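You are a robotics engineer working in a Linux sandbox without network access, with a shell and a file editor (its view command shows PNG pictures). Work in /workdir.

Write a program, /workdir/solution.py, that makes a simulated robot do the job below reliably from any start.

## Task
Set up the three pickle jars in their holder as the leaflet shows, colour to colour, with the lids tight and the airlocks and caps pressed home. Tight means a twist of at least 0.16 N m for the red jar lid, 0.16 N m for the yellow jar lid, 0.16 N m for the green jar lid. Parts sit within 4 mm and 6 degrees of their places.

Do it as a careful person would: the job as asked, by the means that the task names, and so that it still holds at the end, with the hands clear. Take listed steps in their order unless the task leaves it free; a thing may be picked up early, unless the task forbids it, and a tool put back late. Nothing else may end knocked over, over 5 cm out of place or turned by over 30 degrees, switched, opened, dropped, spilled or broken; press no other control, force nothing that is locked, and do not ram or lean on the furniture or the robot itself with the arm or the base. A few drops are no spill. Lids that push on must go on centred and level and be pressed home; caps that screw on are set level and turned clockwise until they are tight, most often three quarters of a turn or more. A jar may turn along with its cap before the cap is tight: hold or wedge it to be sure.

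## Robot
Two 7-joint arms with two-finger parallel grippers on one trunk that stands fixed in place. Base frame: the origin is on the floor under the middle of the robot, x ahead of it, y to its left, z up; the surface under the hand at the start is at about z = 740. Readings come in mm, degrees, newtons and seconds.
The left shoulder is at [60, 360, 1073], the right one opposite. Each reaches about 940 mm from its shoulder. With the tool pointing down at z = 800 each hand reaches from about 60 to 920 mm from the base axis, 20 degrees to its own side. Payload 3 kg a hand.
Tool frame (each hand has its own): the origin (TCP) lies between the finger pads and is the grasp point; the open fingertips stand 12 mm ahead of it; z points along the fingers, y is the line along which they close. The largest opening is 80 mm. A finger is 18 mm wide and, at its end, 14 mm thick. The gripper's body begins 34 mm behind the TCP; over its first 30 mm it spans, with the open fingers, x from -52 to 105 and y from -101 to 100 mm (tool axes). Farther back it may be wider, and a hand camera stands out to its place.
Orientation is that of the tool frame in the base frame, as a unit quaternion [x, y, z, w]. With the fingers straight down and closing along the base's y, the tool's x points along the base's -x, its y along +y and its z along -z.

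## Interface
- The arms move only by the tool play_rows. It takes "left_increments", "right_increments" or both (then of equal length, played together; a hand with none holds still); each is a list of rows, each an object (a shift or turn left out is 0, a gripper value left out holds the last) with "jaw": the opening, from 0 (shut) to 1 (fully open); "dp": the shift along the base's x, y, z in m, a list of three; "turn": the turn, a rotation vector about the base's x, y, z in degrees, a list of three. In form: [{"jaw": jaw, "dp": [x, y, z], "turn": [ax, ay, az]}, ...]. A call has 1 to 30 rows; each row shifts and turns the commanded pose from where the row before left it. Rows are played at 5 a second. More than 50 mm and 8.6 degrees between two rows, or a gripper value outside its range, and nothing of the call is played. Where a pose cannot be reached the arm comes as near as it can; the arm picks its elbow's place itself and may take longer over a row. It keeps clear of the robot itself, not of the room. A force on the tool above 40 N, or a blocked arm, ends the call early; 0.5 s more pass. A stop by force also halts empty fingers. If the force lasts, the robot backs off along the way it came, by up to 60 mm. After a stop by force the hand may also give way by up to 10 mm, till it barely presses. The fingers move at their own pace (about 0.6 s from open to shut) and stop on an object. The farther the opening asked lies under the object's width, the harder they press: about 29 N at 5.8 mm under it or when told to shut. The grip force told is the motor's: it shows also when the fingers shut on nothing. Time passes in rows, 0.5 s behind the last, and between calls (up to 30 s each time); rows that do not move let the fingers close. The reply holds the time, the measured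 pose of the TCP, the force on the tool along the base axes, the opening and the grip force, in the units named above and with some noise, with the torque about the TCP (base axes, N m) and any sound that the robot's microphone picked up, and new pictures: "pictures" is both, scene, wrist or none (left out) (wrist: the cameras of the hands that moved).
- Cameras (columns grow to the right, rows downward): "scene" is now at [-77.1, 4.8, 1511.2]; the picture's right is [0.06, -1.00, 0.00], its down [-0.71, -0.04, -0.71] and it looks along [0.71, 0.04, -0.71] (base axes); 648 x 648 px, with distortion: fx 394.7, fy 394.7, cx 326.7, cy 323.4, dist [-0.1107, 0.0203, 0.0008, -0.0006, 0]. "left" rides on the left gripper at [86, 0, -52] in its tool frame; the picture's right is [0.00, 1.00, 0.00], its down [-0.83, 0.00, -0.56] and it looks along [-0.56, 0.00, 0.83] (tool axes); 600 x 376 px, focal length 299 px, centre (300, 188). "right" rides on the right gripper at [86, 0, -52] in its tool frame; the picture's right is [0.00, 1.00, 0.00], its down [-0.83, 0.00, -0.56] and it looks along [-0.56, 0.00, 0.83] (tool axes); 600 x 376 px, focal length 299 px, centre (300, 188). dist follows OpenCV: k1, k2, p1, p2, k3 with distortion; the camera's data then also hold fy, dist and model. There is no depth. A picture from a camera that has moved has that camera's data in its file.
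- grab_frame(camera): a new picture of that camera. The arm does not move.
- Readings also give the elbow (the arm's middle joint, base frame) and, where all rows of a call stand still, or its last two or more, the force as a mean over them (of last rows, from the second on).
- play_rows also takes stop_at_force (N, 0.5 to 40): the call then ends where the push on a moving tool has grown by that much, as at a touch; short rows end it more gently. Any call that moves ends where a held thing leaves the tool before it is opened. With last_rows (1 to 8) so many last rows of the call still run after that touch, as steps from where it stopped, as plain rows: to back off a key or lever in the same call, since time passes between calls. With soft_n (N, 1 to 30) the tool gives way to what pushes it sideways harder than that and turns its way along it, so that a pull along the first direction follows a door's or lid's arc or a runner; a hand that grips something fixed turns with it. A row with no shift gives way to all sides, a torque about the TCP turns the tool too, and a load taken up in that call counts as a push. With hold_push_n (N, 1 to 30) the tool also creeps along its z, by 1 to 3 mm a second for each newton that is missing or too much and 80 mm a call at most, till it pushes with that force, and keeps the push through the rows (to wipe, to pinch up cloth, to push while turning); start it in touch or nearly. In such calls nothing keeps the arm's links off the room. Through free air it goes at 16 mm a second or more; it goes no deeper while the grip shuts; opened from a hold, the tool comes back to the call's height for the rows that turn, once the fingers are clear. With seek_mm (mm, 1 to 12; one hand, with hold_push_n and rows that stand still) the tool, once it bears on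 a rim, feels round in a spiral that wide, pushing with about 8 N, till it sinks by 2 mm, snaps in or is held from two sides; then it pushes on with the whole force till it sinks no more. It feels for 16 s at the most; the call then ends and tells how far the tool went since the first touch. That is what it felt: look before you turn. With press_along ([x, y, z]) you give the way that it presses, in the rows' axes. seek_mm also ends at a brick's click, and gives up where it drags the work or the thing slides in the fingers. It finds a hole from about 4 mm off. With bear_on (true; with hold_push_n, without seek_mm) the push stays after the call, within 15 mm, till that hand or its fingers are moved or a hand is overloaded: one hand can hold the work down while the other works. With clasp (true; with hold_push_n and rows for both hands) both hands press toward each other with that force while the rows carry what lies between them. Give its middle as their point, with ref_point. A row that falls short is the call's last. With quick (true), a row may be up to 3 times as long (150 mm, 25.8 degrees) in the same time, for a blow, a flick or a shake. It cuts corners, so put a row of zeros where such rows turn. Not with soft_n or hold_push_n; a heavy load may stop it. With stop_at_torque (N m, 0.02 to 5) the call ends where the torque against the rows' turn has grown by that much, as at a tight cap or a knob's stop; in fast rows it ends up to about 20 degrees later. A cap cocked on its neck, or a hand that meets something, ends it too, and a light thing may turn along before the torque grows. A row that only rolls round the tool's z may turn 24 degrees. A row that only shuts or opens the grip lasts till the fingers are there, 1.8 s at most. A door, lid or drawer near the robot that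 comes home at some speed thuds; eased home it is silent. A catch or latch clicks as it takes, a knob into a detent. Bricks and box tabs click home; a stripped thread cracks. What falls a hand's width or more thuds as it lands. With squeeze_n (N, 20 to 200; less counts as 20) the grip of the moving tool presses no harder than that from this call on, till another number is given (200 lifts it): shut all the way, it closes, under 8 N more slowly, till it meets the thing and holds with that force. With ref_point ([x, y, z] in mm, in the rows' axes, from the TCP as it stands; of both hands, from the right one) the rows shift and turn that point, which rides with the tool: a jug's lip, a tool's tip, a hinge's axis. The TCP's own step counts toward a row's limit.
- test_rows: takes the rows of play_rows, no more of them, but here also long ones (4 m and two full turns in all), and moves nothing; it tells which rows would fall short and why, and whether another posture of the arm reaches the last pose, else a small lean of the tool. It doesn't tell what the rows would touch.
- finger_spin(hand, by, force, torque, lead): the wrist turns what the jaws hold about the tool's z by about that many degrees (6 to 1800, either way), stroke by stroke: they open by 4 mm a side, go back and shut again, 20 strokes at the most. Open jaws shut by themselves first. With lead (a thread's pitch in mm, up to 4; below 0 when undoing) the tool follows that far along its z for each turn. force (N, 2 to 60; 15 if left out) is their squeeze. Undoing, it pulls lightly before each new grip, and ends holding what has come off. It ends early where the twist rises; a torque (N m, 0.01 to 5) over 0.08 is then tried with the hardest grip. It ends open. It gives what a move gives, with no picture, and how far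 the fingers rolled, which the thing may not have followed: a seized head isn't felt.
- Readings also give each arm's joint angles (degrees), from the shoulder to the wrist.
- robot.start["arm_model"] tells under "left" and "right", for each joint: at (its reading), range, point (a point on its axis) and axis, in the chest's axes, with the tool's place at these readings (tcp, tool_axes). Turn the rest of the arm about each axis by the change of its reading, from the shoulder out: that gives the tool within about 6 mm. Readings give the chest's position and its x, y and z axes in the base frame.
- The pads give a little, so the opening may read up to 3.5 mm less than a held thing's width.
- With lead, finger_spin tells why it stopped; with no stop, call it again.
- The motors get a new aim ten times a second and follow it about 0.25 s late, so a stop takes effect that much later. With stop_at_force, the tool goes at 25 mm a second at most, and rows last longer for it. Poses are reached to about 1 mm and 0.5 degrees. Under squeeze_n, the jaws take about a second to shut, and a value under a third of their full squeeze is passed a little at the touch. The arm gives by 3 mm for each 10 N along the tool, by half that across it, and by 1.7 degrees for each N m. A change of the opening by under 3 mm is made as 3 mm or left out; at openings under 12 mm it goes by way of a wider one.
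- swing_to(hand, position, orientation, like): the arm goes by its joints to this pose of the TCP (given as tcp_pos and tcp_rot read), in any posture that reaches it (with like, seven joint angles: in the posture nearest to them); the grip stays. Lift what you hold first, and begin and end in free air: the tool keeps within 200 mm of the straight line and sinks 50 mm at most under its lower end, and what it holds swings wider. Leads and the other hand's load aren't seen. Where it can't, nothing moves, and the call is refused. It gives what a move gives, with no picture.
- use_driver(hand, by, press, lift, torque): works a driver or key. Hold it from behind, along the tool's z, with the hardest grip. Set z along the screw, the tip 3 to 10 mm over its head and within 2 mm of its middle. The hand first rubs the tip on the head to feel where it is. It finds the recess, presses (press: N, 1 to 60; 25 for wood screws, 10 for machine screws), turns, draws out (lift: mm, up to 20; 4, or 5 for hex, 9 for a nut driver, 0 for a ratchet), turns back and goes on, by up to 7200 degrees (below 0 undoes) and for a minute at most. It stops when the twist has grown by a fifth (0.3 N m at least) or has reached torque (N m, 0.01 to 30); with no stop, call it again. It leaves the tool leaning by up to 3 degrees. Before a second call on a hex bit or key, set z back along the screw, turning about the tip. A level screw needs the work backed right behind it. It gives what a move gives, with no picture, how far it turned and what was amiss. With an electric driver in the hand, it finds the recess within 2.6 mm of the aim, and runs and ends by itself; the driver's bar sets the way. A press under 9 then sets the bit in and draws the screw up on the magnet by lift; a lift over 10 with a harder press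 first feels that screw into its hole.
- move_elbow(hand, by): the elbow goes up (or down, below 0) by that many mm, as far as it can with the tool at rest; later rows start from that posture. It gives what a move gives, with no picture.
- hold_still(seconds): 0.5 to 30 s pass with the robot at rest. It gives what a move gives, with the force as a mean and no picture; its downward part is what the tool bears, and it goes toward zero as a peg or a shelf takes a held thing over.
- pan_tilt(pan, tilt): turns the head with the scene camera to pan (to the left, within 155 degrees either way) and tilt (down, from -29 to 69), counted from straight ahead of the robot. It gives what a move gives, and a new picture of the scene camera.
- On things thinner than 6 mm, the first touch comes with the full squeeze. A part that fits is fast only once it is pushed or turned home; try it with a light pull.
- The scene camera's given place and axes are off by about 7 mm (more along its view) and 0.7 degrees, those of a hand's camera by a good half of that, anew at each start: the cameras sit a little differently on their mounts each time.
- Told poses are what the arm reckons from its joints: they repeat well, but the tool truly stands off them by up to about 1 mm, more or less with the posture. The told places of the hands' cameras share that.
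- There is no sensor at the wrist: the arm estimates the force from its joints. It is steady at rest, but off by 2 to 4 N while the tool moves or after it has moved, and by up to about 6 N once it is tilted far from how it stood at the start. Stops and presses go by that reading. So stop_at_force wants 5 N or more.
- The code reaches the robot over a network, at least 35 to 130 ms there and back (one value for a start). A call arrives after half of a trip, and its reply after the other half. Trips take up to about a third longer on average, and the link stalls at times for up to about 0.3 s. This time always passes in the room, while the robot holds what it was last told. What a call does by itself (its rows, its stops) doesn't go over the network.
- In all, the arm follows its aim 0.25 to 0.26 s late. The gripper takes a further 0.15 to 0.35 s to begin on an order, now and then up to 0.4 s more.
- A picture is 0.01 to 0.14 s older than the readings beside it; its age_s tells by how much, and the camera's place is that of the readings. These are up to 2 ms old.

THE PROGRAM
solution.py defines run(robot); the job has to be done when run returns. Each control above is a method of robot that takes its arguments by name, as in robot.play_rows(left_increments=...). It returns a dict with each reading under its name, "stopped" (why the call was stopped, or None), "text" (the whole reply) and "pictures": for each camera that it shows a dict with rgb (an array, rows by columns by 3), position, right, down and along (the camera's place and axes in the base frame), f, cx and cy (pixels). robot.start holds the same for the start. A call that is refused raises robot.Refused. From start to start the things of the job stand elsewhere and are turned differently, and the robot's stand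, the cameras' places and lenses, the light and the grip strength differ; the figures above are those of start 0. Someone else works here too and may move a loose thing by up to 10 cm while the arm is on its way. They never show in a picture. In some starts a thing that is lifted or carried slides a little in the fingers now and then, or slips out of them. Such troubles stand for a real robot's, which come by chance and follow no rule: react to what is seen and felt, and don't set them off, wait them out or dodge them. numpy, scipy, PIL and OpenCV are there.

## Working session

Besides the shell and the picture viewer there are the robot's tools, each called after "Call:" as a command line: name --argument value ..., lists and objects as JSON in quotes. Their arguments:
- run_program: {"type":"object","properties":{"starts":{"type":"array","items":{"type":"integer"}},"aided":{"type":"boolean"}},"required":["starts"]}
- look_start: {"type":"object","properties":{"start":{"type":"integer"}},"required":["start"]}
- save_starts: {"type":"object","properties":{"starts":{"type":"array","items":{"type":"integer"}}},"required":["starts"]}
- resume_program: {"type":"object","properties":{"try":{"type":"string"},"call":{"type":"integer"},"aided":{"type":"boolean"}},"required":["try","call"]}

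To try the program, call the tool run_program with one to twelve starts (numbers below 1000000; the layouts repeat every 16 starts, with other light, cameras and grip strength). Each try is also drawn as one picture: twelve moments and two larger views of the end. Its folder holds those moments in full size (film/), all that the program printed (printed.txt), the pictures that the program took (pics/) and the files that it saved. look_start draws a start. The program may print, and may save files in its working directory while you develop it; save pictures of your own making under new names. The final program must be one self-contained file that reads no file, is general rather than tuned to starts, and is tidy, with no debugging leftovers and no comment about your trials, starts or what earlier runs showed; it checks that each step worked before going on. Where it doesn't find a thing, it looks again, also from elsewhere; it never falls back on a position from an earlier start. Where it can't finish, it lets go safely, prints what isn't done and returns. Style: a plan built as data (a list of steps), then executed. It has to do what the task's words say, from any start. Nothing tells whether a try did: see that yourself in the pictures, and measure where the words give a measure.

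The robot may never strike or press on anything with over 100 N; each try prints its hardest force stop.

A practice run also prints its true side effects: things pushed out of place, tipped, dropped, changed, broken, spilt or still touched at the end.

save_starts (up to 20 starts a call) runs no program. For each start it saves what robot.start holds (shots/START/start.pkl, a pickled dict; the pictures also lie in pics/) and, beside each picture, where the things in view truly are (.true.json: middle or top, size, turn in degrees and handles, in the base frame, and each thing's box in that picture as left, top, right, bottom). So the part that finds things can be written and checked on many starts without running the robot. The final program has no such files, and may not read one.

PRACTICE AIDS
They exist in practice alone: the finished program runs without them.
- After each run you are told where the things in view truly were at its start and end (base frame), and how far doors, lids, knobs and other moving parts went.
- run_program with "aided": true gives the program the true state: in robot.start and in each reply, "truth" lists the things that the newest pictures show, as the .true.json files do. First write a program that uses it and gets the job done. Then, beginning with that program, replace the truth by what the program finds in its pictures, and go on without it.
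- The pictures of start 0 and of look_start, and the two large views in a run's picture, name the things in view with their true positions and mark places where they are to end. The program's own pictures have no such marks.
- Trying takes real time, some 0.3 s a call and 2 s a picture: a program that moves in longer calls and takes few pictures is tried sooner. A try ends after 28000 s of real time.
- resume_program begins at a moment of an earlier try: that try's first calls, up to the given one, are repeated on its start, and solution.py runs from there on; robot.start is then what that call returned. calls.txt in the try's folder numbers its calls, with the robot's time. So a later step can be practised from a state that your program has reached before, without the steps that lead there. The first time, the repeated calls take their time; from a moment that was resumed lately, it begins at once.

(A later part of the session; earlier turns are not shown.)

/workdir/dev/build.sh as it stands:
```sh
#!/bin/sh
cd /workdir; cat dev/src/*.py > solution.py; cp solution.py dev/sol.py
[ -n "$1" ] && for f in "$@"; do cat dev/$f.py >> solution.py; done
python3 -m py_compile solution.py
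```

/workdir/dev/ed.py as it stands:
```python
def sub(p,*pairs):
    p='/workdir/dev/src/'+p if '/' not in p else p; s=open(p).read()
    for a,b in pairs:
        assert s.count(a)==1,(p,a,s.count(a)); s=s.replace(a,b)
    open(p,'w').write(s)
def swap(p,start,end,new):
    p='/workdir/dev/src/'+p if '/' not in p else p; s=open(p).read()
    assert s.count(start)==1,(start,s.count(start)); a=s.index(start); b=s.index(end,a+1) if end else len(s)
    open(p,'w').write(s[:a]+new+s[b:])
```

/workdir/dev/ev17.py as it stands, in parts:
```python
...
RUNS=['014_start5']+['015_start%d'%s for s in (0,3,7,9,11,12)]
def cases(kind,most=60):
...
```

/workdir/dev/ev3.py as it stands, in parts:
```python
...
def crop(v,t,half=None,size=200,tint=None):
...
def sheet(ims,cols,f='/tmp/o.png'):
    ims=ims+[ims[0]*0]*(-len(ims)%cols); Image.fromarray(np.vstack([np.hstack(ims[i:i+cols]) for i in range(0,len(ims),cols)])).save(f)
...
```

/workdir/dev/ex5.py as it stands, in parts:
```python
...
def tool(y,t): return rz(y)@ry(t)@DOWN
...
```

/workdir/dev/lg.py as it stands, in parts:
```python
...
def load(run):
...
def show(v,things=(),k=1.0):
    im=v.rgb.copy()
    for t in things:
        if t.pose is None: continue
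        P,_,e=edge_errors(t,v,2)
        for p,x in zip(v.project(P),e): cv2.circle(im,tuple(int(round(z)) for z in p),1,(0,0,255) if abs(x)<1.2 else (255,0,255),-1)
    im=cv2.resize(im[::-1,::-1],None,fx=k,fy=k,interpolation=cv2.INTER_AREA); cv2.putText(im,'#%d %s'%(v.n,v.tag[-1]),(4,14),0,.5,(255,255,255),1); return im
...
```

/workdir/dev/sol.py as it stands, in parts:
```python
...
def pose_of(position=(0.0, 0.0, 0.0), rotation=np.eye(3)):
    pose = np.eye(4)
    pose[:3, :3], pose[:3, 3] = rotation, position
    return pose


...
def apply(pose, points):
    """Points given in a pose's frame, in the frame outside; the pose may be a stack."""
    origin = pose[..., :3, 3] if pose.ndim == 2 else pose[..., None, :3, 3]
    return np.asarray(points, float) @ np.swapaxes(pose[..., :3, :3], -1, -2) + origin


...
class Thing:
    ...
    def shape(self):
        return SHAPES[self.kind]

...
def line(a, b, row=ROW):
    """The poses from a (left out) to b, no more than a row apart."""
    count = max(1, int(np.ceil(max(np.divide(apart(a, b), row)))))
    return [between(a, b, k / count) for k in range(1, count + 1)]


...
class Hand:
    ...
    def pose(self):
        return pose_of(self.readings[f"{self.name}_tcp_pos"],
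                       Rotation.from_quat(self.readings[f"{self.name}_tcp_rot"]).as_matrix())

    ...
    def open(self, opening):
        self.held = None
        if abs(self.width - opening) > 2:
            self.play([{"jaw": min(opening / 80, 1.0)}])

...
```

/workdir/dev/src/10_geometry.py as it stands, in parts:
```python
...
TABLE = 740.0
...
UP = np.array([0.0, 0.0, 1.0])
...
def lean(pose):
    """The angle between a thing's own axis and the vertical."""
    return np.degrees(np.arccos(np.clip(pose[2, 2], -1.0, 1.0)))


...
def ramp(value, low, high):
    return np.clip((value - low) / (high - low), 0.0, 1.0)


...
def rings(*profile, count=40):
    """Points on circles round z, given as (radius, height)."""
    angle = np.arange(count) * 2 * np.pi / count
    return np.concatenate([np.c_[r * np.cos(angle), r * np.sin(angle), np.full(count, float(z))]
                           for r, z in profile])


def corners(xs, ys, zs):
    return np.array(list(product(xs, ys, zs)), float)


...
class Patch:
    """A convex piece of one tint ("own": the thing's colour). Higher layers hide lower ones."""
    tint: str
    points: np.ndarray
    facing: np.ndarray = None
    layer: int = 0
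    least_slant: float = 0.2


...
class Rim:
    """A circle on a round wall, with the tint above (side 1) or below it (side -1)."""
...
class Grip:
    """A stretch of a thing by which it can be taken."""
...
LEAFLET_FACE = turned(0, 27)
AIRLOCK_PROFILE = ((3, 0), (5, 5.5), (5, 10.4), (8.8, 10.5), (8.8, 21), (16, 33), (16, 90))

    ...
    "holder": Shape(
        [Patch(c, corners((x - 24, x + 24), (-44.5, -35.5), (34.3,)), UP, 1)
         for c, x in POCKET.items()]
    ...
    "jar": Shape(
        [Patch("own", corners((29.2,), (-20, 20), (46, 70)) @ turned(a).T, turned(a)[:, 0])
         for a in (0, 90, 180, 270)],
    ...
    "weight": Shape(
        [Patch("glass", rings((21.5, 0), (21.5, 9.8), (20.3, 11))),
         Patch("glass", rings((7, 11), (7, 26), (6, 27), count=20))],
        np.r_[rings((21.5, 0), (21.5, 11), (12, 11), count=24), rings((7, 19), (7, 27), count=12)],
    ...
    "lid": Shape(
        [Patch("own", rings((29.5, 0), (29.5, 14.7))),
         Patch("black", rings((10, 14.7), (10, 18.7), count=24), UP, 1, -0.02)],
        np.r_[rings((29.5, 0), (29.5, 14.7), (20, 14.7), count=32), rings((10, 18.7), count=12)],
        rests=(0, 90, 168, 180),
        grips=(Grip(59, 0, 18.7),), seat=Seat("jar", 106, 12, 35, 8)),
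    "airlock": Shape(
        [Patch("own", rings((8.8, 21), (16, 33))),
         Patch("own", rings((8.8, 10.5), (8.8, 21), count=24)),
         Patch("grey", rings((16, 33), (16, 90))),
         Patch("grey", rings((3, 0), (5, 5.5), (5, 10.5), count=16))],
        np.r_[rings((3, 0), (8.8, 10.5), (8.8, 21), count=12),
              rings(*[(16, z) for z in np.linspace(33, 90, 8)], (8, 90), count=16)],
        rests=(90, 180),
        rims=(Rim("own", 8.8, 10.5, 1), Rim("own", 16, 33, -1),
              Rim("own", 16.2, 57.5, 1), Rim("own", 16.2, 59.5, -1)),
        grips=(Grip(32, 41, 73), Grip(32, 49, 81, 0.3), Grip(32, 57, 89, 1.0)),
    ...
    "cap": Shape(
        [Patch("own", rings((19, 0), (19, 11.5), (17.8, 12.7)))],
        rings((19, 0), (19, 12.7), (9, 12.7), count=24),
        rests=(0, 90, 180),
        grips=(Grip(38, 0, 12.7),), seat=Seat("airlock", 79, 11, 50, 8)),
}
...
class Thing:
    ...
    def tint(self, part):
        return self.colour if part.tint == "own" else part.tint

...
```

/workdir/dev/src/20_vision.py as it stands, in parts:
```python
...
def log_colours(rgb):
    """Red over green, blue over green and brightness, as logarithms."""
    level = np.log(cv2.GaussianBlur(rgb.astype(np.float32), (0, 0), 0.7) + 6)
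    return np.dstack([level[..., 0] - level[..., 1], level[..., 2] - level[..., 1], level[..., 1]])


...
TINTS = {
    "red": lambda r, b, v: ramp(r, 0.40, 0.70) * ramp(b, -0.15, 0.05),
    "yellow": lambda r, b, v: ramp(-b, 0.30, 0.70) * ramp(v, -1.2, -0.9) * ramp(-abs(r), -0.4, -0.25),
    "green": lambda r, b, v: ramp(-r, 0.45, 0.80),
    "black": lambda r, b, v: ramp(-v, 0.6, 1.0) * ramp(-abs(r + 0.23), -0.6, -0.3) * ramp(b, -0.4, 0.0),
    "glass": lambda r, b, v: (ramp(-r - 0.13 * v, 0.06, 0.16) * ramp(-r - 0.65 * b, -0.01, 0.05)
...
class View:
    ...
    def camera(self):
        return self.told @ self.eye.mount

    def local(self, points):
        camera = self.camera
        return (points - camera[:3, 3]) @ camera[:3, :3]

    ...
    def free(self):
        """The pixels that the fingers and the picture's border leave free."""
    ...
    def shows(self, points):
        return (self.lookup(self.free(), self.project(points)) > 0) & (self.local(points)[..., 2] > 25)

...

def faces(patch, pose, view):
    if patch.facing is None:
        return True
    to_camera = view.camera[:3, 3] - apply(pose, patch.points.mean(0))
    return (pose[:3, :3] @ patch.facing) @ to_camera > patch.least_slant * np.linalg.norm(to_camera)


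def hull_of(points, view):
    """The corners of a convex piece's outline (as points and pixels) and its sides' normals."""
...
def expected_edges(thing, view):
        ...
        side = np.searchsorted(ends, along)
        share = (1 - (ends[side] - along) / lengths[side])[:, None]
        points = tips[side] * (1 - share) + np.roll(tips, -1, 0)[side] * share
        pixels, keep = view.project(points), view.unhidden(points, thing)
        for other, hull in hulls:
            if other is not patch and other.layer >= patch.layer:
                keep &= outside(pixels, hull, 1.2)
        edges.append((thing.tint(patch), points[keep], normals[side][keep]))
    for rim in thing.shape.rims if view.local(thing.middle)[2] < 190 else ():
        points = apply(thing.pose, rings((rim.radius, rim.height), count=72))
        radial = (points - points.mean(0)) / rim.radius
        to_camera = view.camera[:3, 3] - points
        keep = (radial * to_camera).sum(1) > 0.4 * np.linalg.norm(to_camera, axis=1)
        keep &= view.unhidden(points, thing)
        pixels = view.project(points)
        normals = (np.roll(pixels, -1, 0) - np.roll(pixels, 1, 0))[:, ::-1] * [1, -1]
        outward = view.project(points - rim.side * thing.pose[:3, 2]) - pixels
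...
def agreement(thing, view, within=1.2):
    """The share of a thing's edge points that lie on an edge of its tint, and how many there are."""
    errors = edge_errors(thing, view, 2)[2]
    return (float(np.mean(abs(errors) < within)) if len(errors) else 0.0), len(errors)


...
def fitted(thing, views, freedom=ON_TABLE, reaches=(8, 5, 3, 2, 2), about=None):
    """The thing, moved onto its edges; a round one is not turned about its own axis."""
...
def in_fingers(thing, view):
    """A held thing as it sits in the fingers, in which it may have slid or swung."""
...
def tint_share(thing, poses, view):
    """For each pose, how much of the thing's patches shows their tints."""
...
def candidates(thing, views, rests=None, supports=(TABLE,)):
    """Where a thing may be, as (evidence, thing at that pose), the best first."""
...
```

View /tmp/o.png

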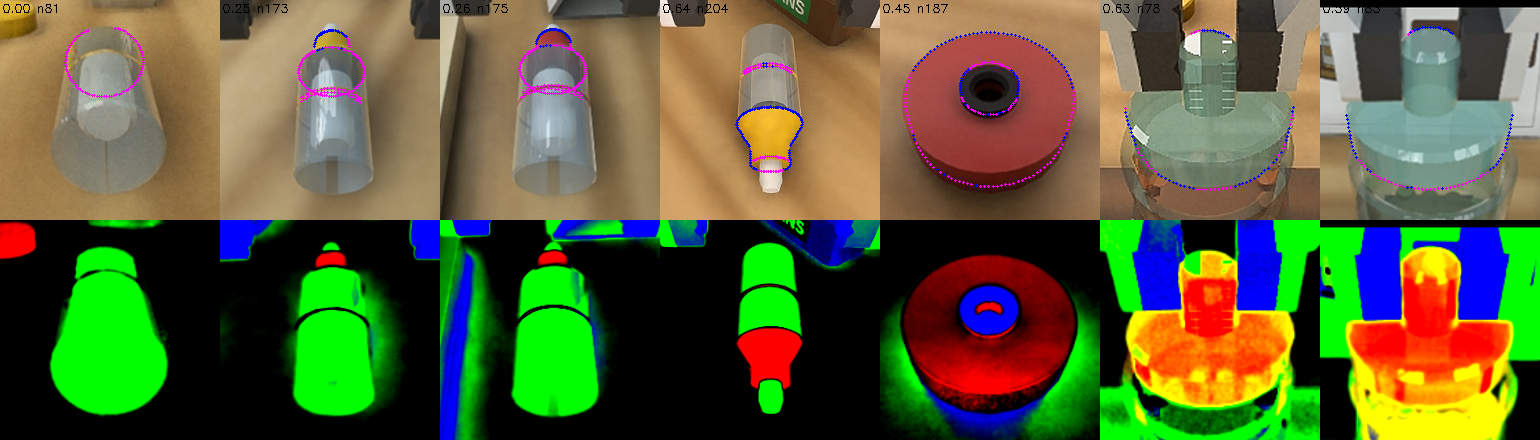

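```bash
cd /workdir && cat > dev/ev18.py <<'E'
from ev17 import *
import matplotlib
E
python3 -c "import matplotlib" ; cat > dev/ev18.py <<'E'
# colour statistics: scatter of log chroma inside the coloured parts and of the table
from ev17 import *
img=np.full((800,1500,3),255,np.uint8)
def put(x,y,c,o): 
    u=(o+375+x*200).astype(int); w=(400-y*200).astype(int); k=(u>=o)&(u<o+750)&(w>=0)&(w<800); img[w[k],u[k]]=c
rng=np.random.default_rng(0); S={}
for kind in('lid','cap','airlock'):
    for run,v,f,held,c in cases(kind,200):
        L=log_colours(v.rgb)-v.eye.table
        p=f.shape.patches[0]; m=np.zeros(v.rgb.shape[:2],np.uint8)
        if kind=='airlock' and (v.camera[:3,3]-f.middle)@f.pose[:3,2]>20: continue
        cv2.fillConvexPoly(m,hull_of(apply(f.pose,p.points),v)[1].astype(np.int32),1)
        if kind=='lid': cv2.fillConvexPoly(m,hull_of(apply(f.pose,f.shape.patches[1].points),v)[1].astype(np.int32),0)
        m=cv2.erode(m*v.free(),np.ones((11,11)))>0
        if m.sum()>50: S.setdefault(f.colour,[]).append(rng.choice(L[m],150))
        if not held:
            m=np.zeros(v.rgb.shape[:2],np.uint8); cv2.fillConvexPoly(m,hull_of(f.points,v)[1].astype(np.int32),1)
            m=(cv2.dilate(m,np.ones((41,41)))-cv2.dilate(m,np.ones((15,15))))*v.free()>0
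            S.setdefault('table',[]).append(rng.choice(L[m],100))
for k,c in(('table',(0,0,0)),('red',(255,0,0)),('yellow',(200,170,0)),('green',(0,160,0))):
    A=np.concatenate(S[k]); put(A[:,0],A[:,1],c,0); put(A[:,2],A[:,1],c,750)
    print(k,np.round(np.percentile(A,[1,5,25,50,75,95,99],axis=0).T,2))
for o in(0,750):
    for g in np.arange(-1.5,1.6,.5):
        cv2.line(img,(int(o+375+g*200),0),(int(o+375+g*200),800),(200,200,255) if g else (0,0,255)); cv2.line(img,(o,int(400-g*200)),(o+750,int(400-g*200)),(200,200,255) if g else (0,0,255))
cv2.imwrite('/tmp/o.png',img[...,::-1])
E
python3 dev/ev18.py
```

```text
table [[-0.24 -0.04 -0.01  0.01  0.03  0.06  0.09]
 [-0.18 -0.1  -0.04 -0.01  0.03  0.09  0.26]
 [-1.22 -0.92 -0.48 -0.25 -0.09  0.09  0.18]]
red [[ 0.16  0.45  0.67  0.82  0.9   0.95  1.01]
 [-0.09 -0.02  0.15  0.26  0.31  0.36  0.44]
 [-1.69 -1.47 -1.24 -1.06 -0.83 -0.53 -0.42]]
yellow [[-0.04 -0.01  0.01  0.03  0.1   0.21  0.23]
 [-1.67 -1.41 -1.24 -1.1  -0.88 -0.45 -0.11]
 [-0.71 -0.62 -0.42 -0.08  0.13  0.3   0.4 ]]
green [[-1.14 -1.11 -1.02 -0.9  -0.79 -0.55 -0.39]
 [-0.4  -0.36 -0.28 -0.22 -0.16  0.06  0.13]
 [-1.11 -0.89 -0.54 -0.38 -0.23 -0.06  0.01]]Traceback (most recent call last):
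  File "<string>", line 1, in <module>
    import matplotlib
ModuleNotFoundError: No module named 'matplotlib'
```

View /tmp/o.png

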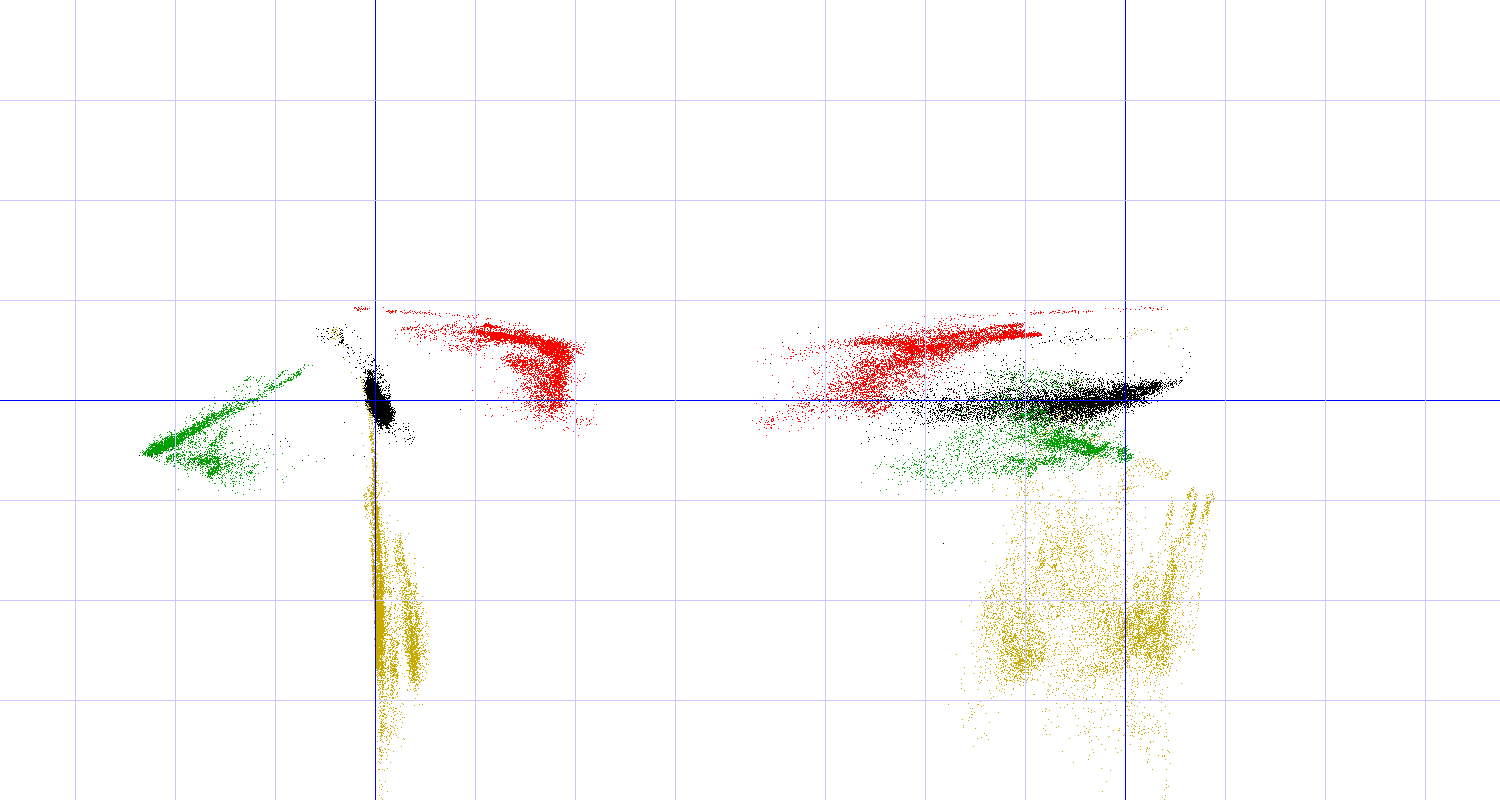

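```bash
cd /workdir && cat > /tmp/e.py <<'E'
import sys; sys.path.insert(0,'/workdir/dev')
from ed import *
sub('10_geometry.py',
("AIRLOCK_PROFILE = ((3, 0), (5, 5.5), (5, 10.4), (8.8, 10.5), (8.8, 21), (16, 33), (16, 90))",
 "AIRLOCK_PROFILE = ((3.3, 0), (5, 4.5), (5, 12.5), (8.9, 12.6), (8.9, 21), (16, 33), (16, 90))"),
("""        [Patch("own", rings((8.8, 21), (16, 33))),
         Patch("own", rings((8.8, 10.5), (8.8, 21), count=24)),
         Patch("grey", rings((16, 33), (16, 90))),
         Patch("grey", rings((3, 0), (5, 5.5), (5, 10.5), count=16))],
        np.r_[rings((3, 0), (8.8, 10.5), (8.8, 21), count=12),""",
"""        [Patch("own", rings(*AIRLOCK_PROFILE[4:6])),
         Patch("own", rings(*AIRLOCK_PROFILE[3:5], count=24)),
         Patch("grey", rings(*AIRLOCK_PROFILE[5:])),
         Patch("grey", rings(*AIRLOCK_PROFILE[:3], count=16))],
        np.r_[rings(*AIRLOCK_PROFILE[:5], count=12),"""),
("""        rims=(Rim("own", 8.8, 10.5, 1), Rim("own", 16, 33, -1),
              Rim("own", 16.2, 57.5, 1), Rim("own", 16.2, 59.5, -1)),""",
"""        rims=(Rim("own", 16, 33, -1), Rim("own", 16.2, 57.3, 1), Rim("own", 16.2, 59.2, -1)),"""),
("""        [Patch("own", rings((29.5, 0), (29.5, 14.7))),
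         Patch("black", rings((10, 14.7), (10, 18.7), count=24), UP, 1, -0.02)],
        np.r_[rings((29.5, 0), (29.5, 14.7), (20, 14.7), count=32), rings((10, 18.7), count=12)],""",
"""        [Patch("own", rings((29.6, 0), (29.6, 15))),
         Patch("black", rings((10, 15), (10, 19), count=24), UP, 1, -0.02)],
        np.r_[rings((29.5, 0), (29.5, 15), (20, 15), count=32), rings((10, 19), count=12)],"""),
("grips=(Grip(59, 0, 18.7),)","grips=(Grip(59, 0, 19),)"),
("""rings((19, 0), (19, 11.5), (17.8, 12.7)))],
        rings((19, 0), (19, 12.7), (9, 12.7), count=24),""","""rings((18.9, 0), (18.9, 11.8), (17.7, 13)))],
        rings((19, 0), (19, 13), (9, 13), count=24),"""),
("grips=(Grip(38, 0, 12.7),)","grips=(Grip(38, 0, 13),)"),
("""        [Patch("glass", rings((21.5, 0), (21.5, 9.8), (20.3, 11))),
         Patch("glass", rings((7, 11), (7, 26), (6, 27), count=20))],""",
"""        [Patch("glass", rings((19.7, 0), (21.5, 1.8), (21.5, 10.6), (20.3, 11.8))),
         Patch("glass", rings((7, 11.8), (7, 25.8), (5.8, 27), count=20))],"""))
sub('20_vision.py',
("""def faces(patch, pose, view):
    if patch.facing is None:""","""def faces(patch, pose, view):
    \"\"\"Whether a patch can show: clear plastic has its tint only against the table.\"\"\"
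    if patch.tint == "grey":
        return pose[2, 3] < TABLE + 100
    if patch.facing is None:"""),
("if view.local(thing.middle)[2] < 190 else ():","if view.local(thing.middle)[2] < 125 else ():"))
E
python3 /tmp/e.py; dev/build.sh; cat > dev/ev19.py <<'E'
# agreement of all kinds in the logged close views, for tuning the tints
from ev17 import *
import os
def allcases():
    out=[]
    for run in RUNS:
        L=[v for v in load(run) if v.tag[-1] in('take','line_up','let_go','screw_on','look_round') and v.truth]
        L=[v for v in L if v.tag[-1]!='look_round']+[v for v in L if v.tag[-1]=='look_round'][:12:2]
        for v in L:
            for k,t in v.T.items():
                if t.pose is None or k[0] in('rack','leaflet') or not v.shows(t.middle) or v.local(t.middle)[2]>(420 if v.tag[-1]=='look_round' else 230): continue
                c=[x for x in v.truth if x['name'].split()[-1]==k[0]]
                if not c: continue
                x=min(c,key=lambda x:np.linalg.norm(t.middle-x['centre']))
                if np.linalg.norm(t.middle-x['centre'])>6: continue
                f=in_fingers(t,v) if v.held==k else fitted(t,[v],(2,2,1,.01,.01,2),(6,4,3,2))
                if agreement(f,v)[1]>25: out.append((run,v,f,v.held==k,np.array(x['centre']),x['tilt']))
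    return out
def table(C,label=''):
    for c in C: c[1].maps={k:m for k,m in c[1].maps.items() if k=='free'}
    R={}
    for run,v,f,held,c,tilt in C:
        g=fitted(f,[v],(1,1,1,.5,.5,1),(3,2)); R.setdefault((f.kind,f.colour if f.kind!='weight' else ''),[]).append(agreement(g,v)[0])
    print(label,'; '.join('%s %s %.2f/%.2f'%(k[0][:3],(k[1] or ' ')[0],np.mean(a),np.percentile(a,10)) for k,a in sorted(R.items(),key=str)),flush=True)
if __name__=='__main__':
    C=allcases(); print(len(C)); table(C,'old')
    T=dict(TINTS)
    TINTS['red']=lambda r,b,v: ramp(r+.6*b,.3,.55)*ramp(b,-.3,-.1); TINTS['green']=lambda r,b,v: ramp(-r-.5*b,.3,.6); TINTS['yellow']=lambda r,b,v: ramp(-b,.25,.55)*ramp(v,-1.3,-1.0)*ramp(-abs(r),-.4,-.28)
    table(C,'new')
    TINTS['red']=lambda r,b,v: ramp(r+1.0*b,.35,.6)*ramp(r,.0,.2); TINTS['green']=lambda r,b,v: ramp(-r-.2*b,.35,.65); TINTS['yellow']=lambda r,b,v: ramp(-b,.2,.45)*ramp(v,-1.3,-1.0)*ramp(-abs(r),-.4,-.28)
    table(C,'nw2')
    for run,v,f,held,c,tilt in C:
        if held and f.kind=='airlock': print(run,v.n,f.colour,'%.2f'%agreement(f,v)[0],np.round((f.middle-c)@v.tool[:3,:3],1),'%.1f'%lean(f.pose),tilt)
E
python3 dev/ev19.py
```

```text
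1212
old air g 0.79/0.64; air r 0.79/0.37; air y 0.79/0.48; cap g 0.75/0.47; cap r 0.79/0.49; cap y 0.88/0.57; hol   0.75/0.55; jar g 0.89/0.75; jar r 0.92/0.85; jar y 0.94/0.84; lid g 0.87/0.75; lid r 0.80/0.56; lid y 0.89/0.69; wei   0.74/0.19
new air g 0.85/0.71; air r 0.82/0.38; air y 0.80/0.50; cap g 0.91/0.77; cap r 0.94/0.91; cap y 0.95/0.92; hol   0.76/0.55; jar g 0.90/0.81; jar r 0.72/0.54; jar y 0.91/0.81; lid g 0.93/0.81; lid r 0.91/0.74; lid y 0.92/0.70; wei   0.74/0.19
nw2 air g 0.83/0.70; air r 0.82/0.38; air y 0.81/0.49; cap g 0.88/0.76; cap r 0.94/0.89; cap y 0.96/0.92; hol   0.76/0.56; jar g 0.92/0.84; jar r 0.66/0.40; jar y 0.90/0.75; lid g 0.92/0.80; lid r 0.91/0.77; lid y 0.93/0.75; wei   0.74/0.19
014_start5 401 yellow 0.00 [ 0.  -1.6  0.3] 0.2 2
015_start0 429 yellow 0.96 [0.  0.5 0.5] 2.1 1
015_start0 434 yellow 0.99 [-0.3  1.  -0.4] 4.4 6
015_start0 436 yellow 0.98 [0.3 0.6 0.4] 1.2 1
015_start0 460 red 0.74 [0.2 0.6 0.7] 1.5 0
015_start0 462 red 0.78 [0.5 1.3 0.1] 0.8 2
015_start3 403 yellow 0.99 [-0.7  0.3  0.1] 1.4 0
015_start3 408 yellow 0.99 [-0.9 -0.2  0.4] 4.6 6
015_start3 410 yellow 0.99 [-0.4  0.3  0.8] 0.2 1
015_start3 412 yellow 1.00 [-0.8 -0.   0.7] 4.8 6
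015_start3 414 yellow 1.00 [-0.2 -0.   0.4] 0.4 1
015_start3 440 yellow 1.00 [-0.2 -0.1  1. ] 2.3 1
015_start3 442 yellow 1.00 [ 0.3 -0.9  0.2] 1.8 1
015_start3 463 red 1.00 [ 0.8 -0.4  1. ] 0.8 1
015_start3 465 red 0.97 [0.9 0.  0.7] 4.4 6
015_start12 489 yellow 1.00 [-0.9 -0.3  0.1] 1.6 0
015_start12 491 yellow 1.00 [-0.6  0.2  0.3] 1.7 0
015_start12 535 red 0.99 [-0.  -0.1  1.1] 0.7 0
015_start12 751 red 0.99 [-0.6 -0.   0.6] 1.7 1
015_start12 967 red 0.94 [-0.3 -0.3  0.6] 1.7 1
015_start12 1184 red 0.98 [-0.7 -0.1  0.1] 1.2 0
```

```bash
cd /workdir && cat > /tmp/e.py <<'E'
import sys; sys.path.insert(0,'/workdir/dev')
from ed import *
s=open('/workdir/dev/src/10_geometry.py').read()
s=s.replace('Patch("own", corners((29.2,)','Patch("{} print", corners((29.2,)').replace('Patch("own"','Patch("{}"').replace('Rim("own"','Rim("{}"')
s=s.replace('[Patch(c, corners((x - 24','[Patch(f"{c} print", corners((x - 24')
s=s.replace('("own": the thing\'s colour)','("{}": the thing\'s colour)')
s=s.replace('return self.colour if part.tint == "own" else part.tint','return part.tint.format(self.colour)')
open('/workdir/dev/src/10_geometry.py','w').write(s)
swap('20_vision.py','    "red": lambda','    "black": lambda','''    "red": lambda r, b, v: ramp(r + 0.6 * b, 0.3, 0.55) * ramp(b, -0.3, -0.1),
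    "yellow": lambda r, b, v: ramp(-b, 0.22, 0.5) * ramp(v, -1.3, -1.0) * ramp(-abs(r), -0.4, -0.28),
    "green": lambda r, b, v: ramp(-r - 0.5 * b, 0.3, 0.6),
    "red print": lambda r, b, v: ramp(r, 0.4, 0.7) * ramp(b, -0.15, 0.05),
    "yellow print": lambda r, b, v: ramp(-b, 0.3, 0.7) * ramp(v, -1.2, -0.9) * ramp(-abs(r), -0.4, -0.25),
    "green print": lambda r, b, v: ramp(-r - 0.1 * b, 0.4, 0.72),
''')
E
python3 /tmp/e.py; dev/build.sh; cat > /tmp/a.py <<'E'
import sys; sys.path.insert(0,'/workdir/dev')
from lg import *
V=load('015_start7'); last=None
for v in V[:60]:
    h=[(x['centre'],x['yaw']) for x in v.truth if x['name'].endswith('holder')]; a=[(x['centre'],x['yaw']) for x in v.truth if x['name']=='green airlock']
    if (h,a)!=last and (h or a): print(v.n,v.tag[-1],v.hand,h,a,np.round(v.tool[:3,3])); last=(h,a)
W=[v for v in V if v.n in(134,137,187)]+[v for v in V if v.n>187][:3]
sheet([show(v,[v.T['holder',None]]) for v in W],3)
t=Thing('holder')
print([(round(w,2),np.round(g.middle)) for w,g in candidates(t,W[3:5])])
E
python3 /tmp/a.py
```

```text
9 overview left [([643.0, 45.0, 757.0], -95.0)] [([753.0, 54.0, 756.0], -92.0)] [ 340.  450. 1100.]
104 take left [([643.0, 45.0, 757.0], -95.0)] [([725.0, 7.0, 756.0], -3.0)] [751.  42. 817.]
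137 take left [([643.0, 45.0, 757.0], -95.0)] [([726.0, 7.0, 756.0], -3.0)] [729.  -5. 761.]
145 let_go left [([617.0, 46.0, 757.0], -91.0)] [([430.0, 430.0, 756.0], 4.0)] [434. 389. 821.]
[(0.71, array([617.,  47., 757.]))]
```

View /tmp/o.png

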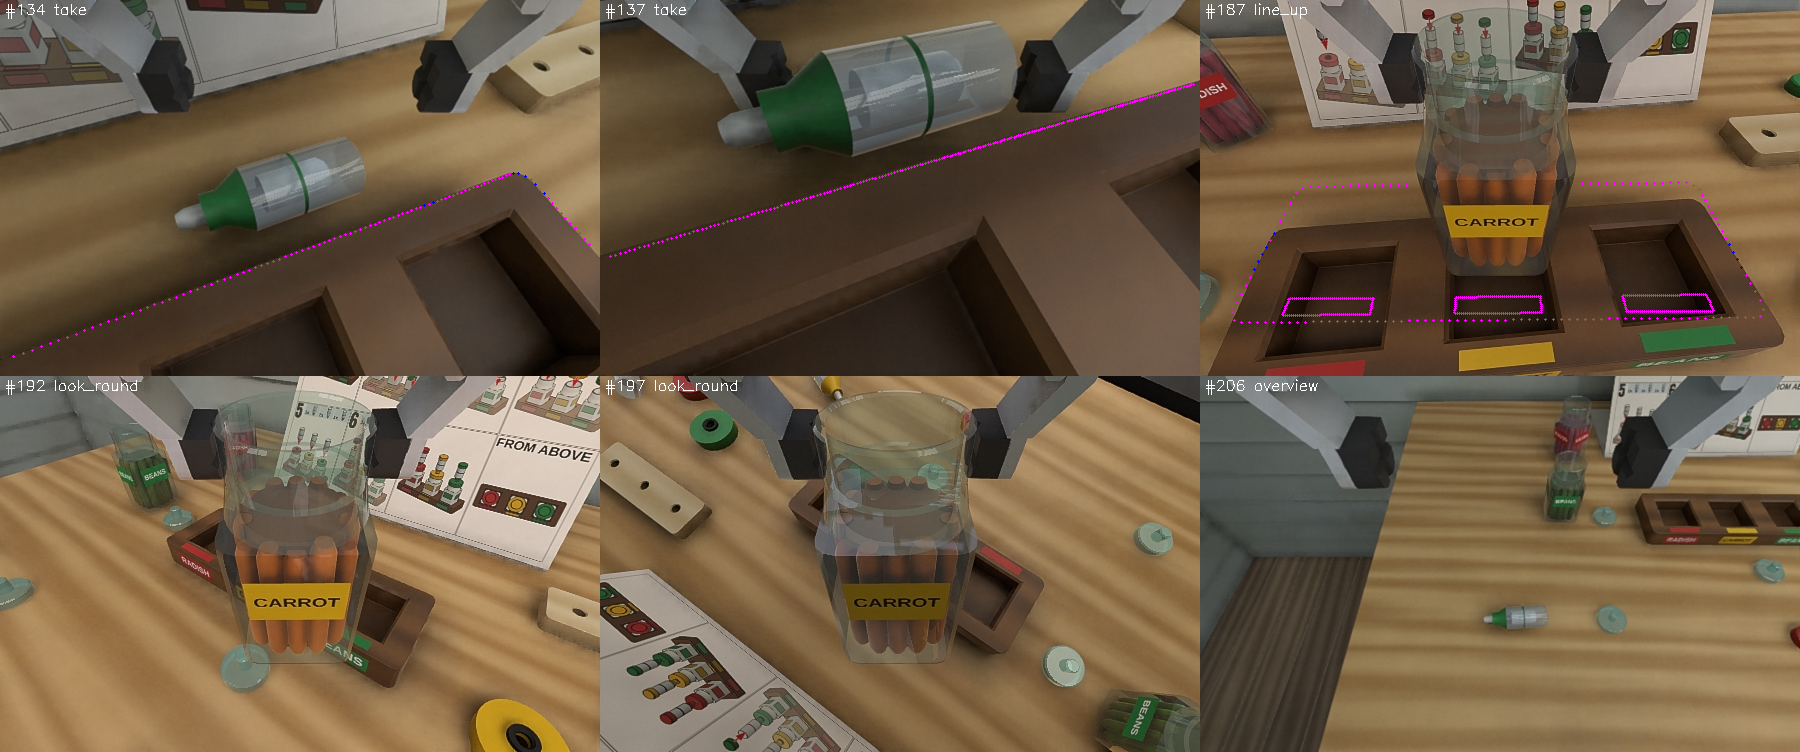

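```bash
cd /workdir && ls runs/008_start7/pics | tail -12; cat > /tmp/a.py <<'E'
import sys; sys.path.insert(0,'/workdir/dev')
from lg import *
ims=[]
for run,ns in (('015_start0',(257,276,309)),('015_start12',(248,303,331))):
    V=load(run)
    for n,c in zip(ns,('yellow','red','green')):
        v=[v for v in V if v.n==n][0]; t=fitted(v.T['weight',c],[v],(2,2,1,.01,.01,.01),(6,4,3,2))
        print(run,c,agreement(t,v),tint_share(t,t.pose[None],v))
        ims.append(crop(v,t,half=75,size=200,tint=('glass','grey','green')))
V=load('015_start0')
for n,c in ((200,'yellow'),(236,'green')):
    v=[v for v in V if v.n==n][0]; t=Thing('weight',c,v.T['jar',c].pose@pose_of(UP*84))
    print('empty',c,agreement(t,v),tint_share(t,t.pose[None],v))
    ims.append(crop(v,t,half=75,size=200,tint=('glass','grey','green')))
a=np.hstack(ims)
from PIL import Image
fs=sorted(glob.glob('runs/008_start7/pics/*.png'))[-4:]; print(fs)
b=np.hstack([cv2.resize(np.array(Image.open(f))[...,:3],(400,251)) for f in fs])
Image.fromarray(np.vstack([a,b])).save('/tmp/o.png')
E
python3 /tmp/a.py
```

```text
148_scene.json
148_scene.png
149_right.json
149_right.png
151_right.json
151_right.png
153_right.json
153_right.png
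154_scene.json
154_scene.png
155_scene.json
155_scene.png
015_start0 yellow (0.7017543859649122, 114) [0.98921569]
015_start0 red (0.6842105263157895, 114) [1.]
015_start0 green (0.19090909090909092, 110) [1.]
015_start12 yellow (0.7155172413793104, 116) [0.99457014]
015_start12 red (0.6608695652173913, 115) [1.]
015_start12 green (0.1810344827586207, 116) [1.]
empty yellow (0.14035087719298245, 114) [0.23344646]
empty green (0.06504065040650407, 123) [0.53954877]
['runs/008_start7/pics/151_right.png', 'runs/008_start7/pics/153_right.png', 'runs/008_start7/pics/154_scene.png', 'runs/008_start7/pics/155_scene.png']
```

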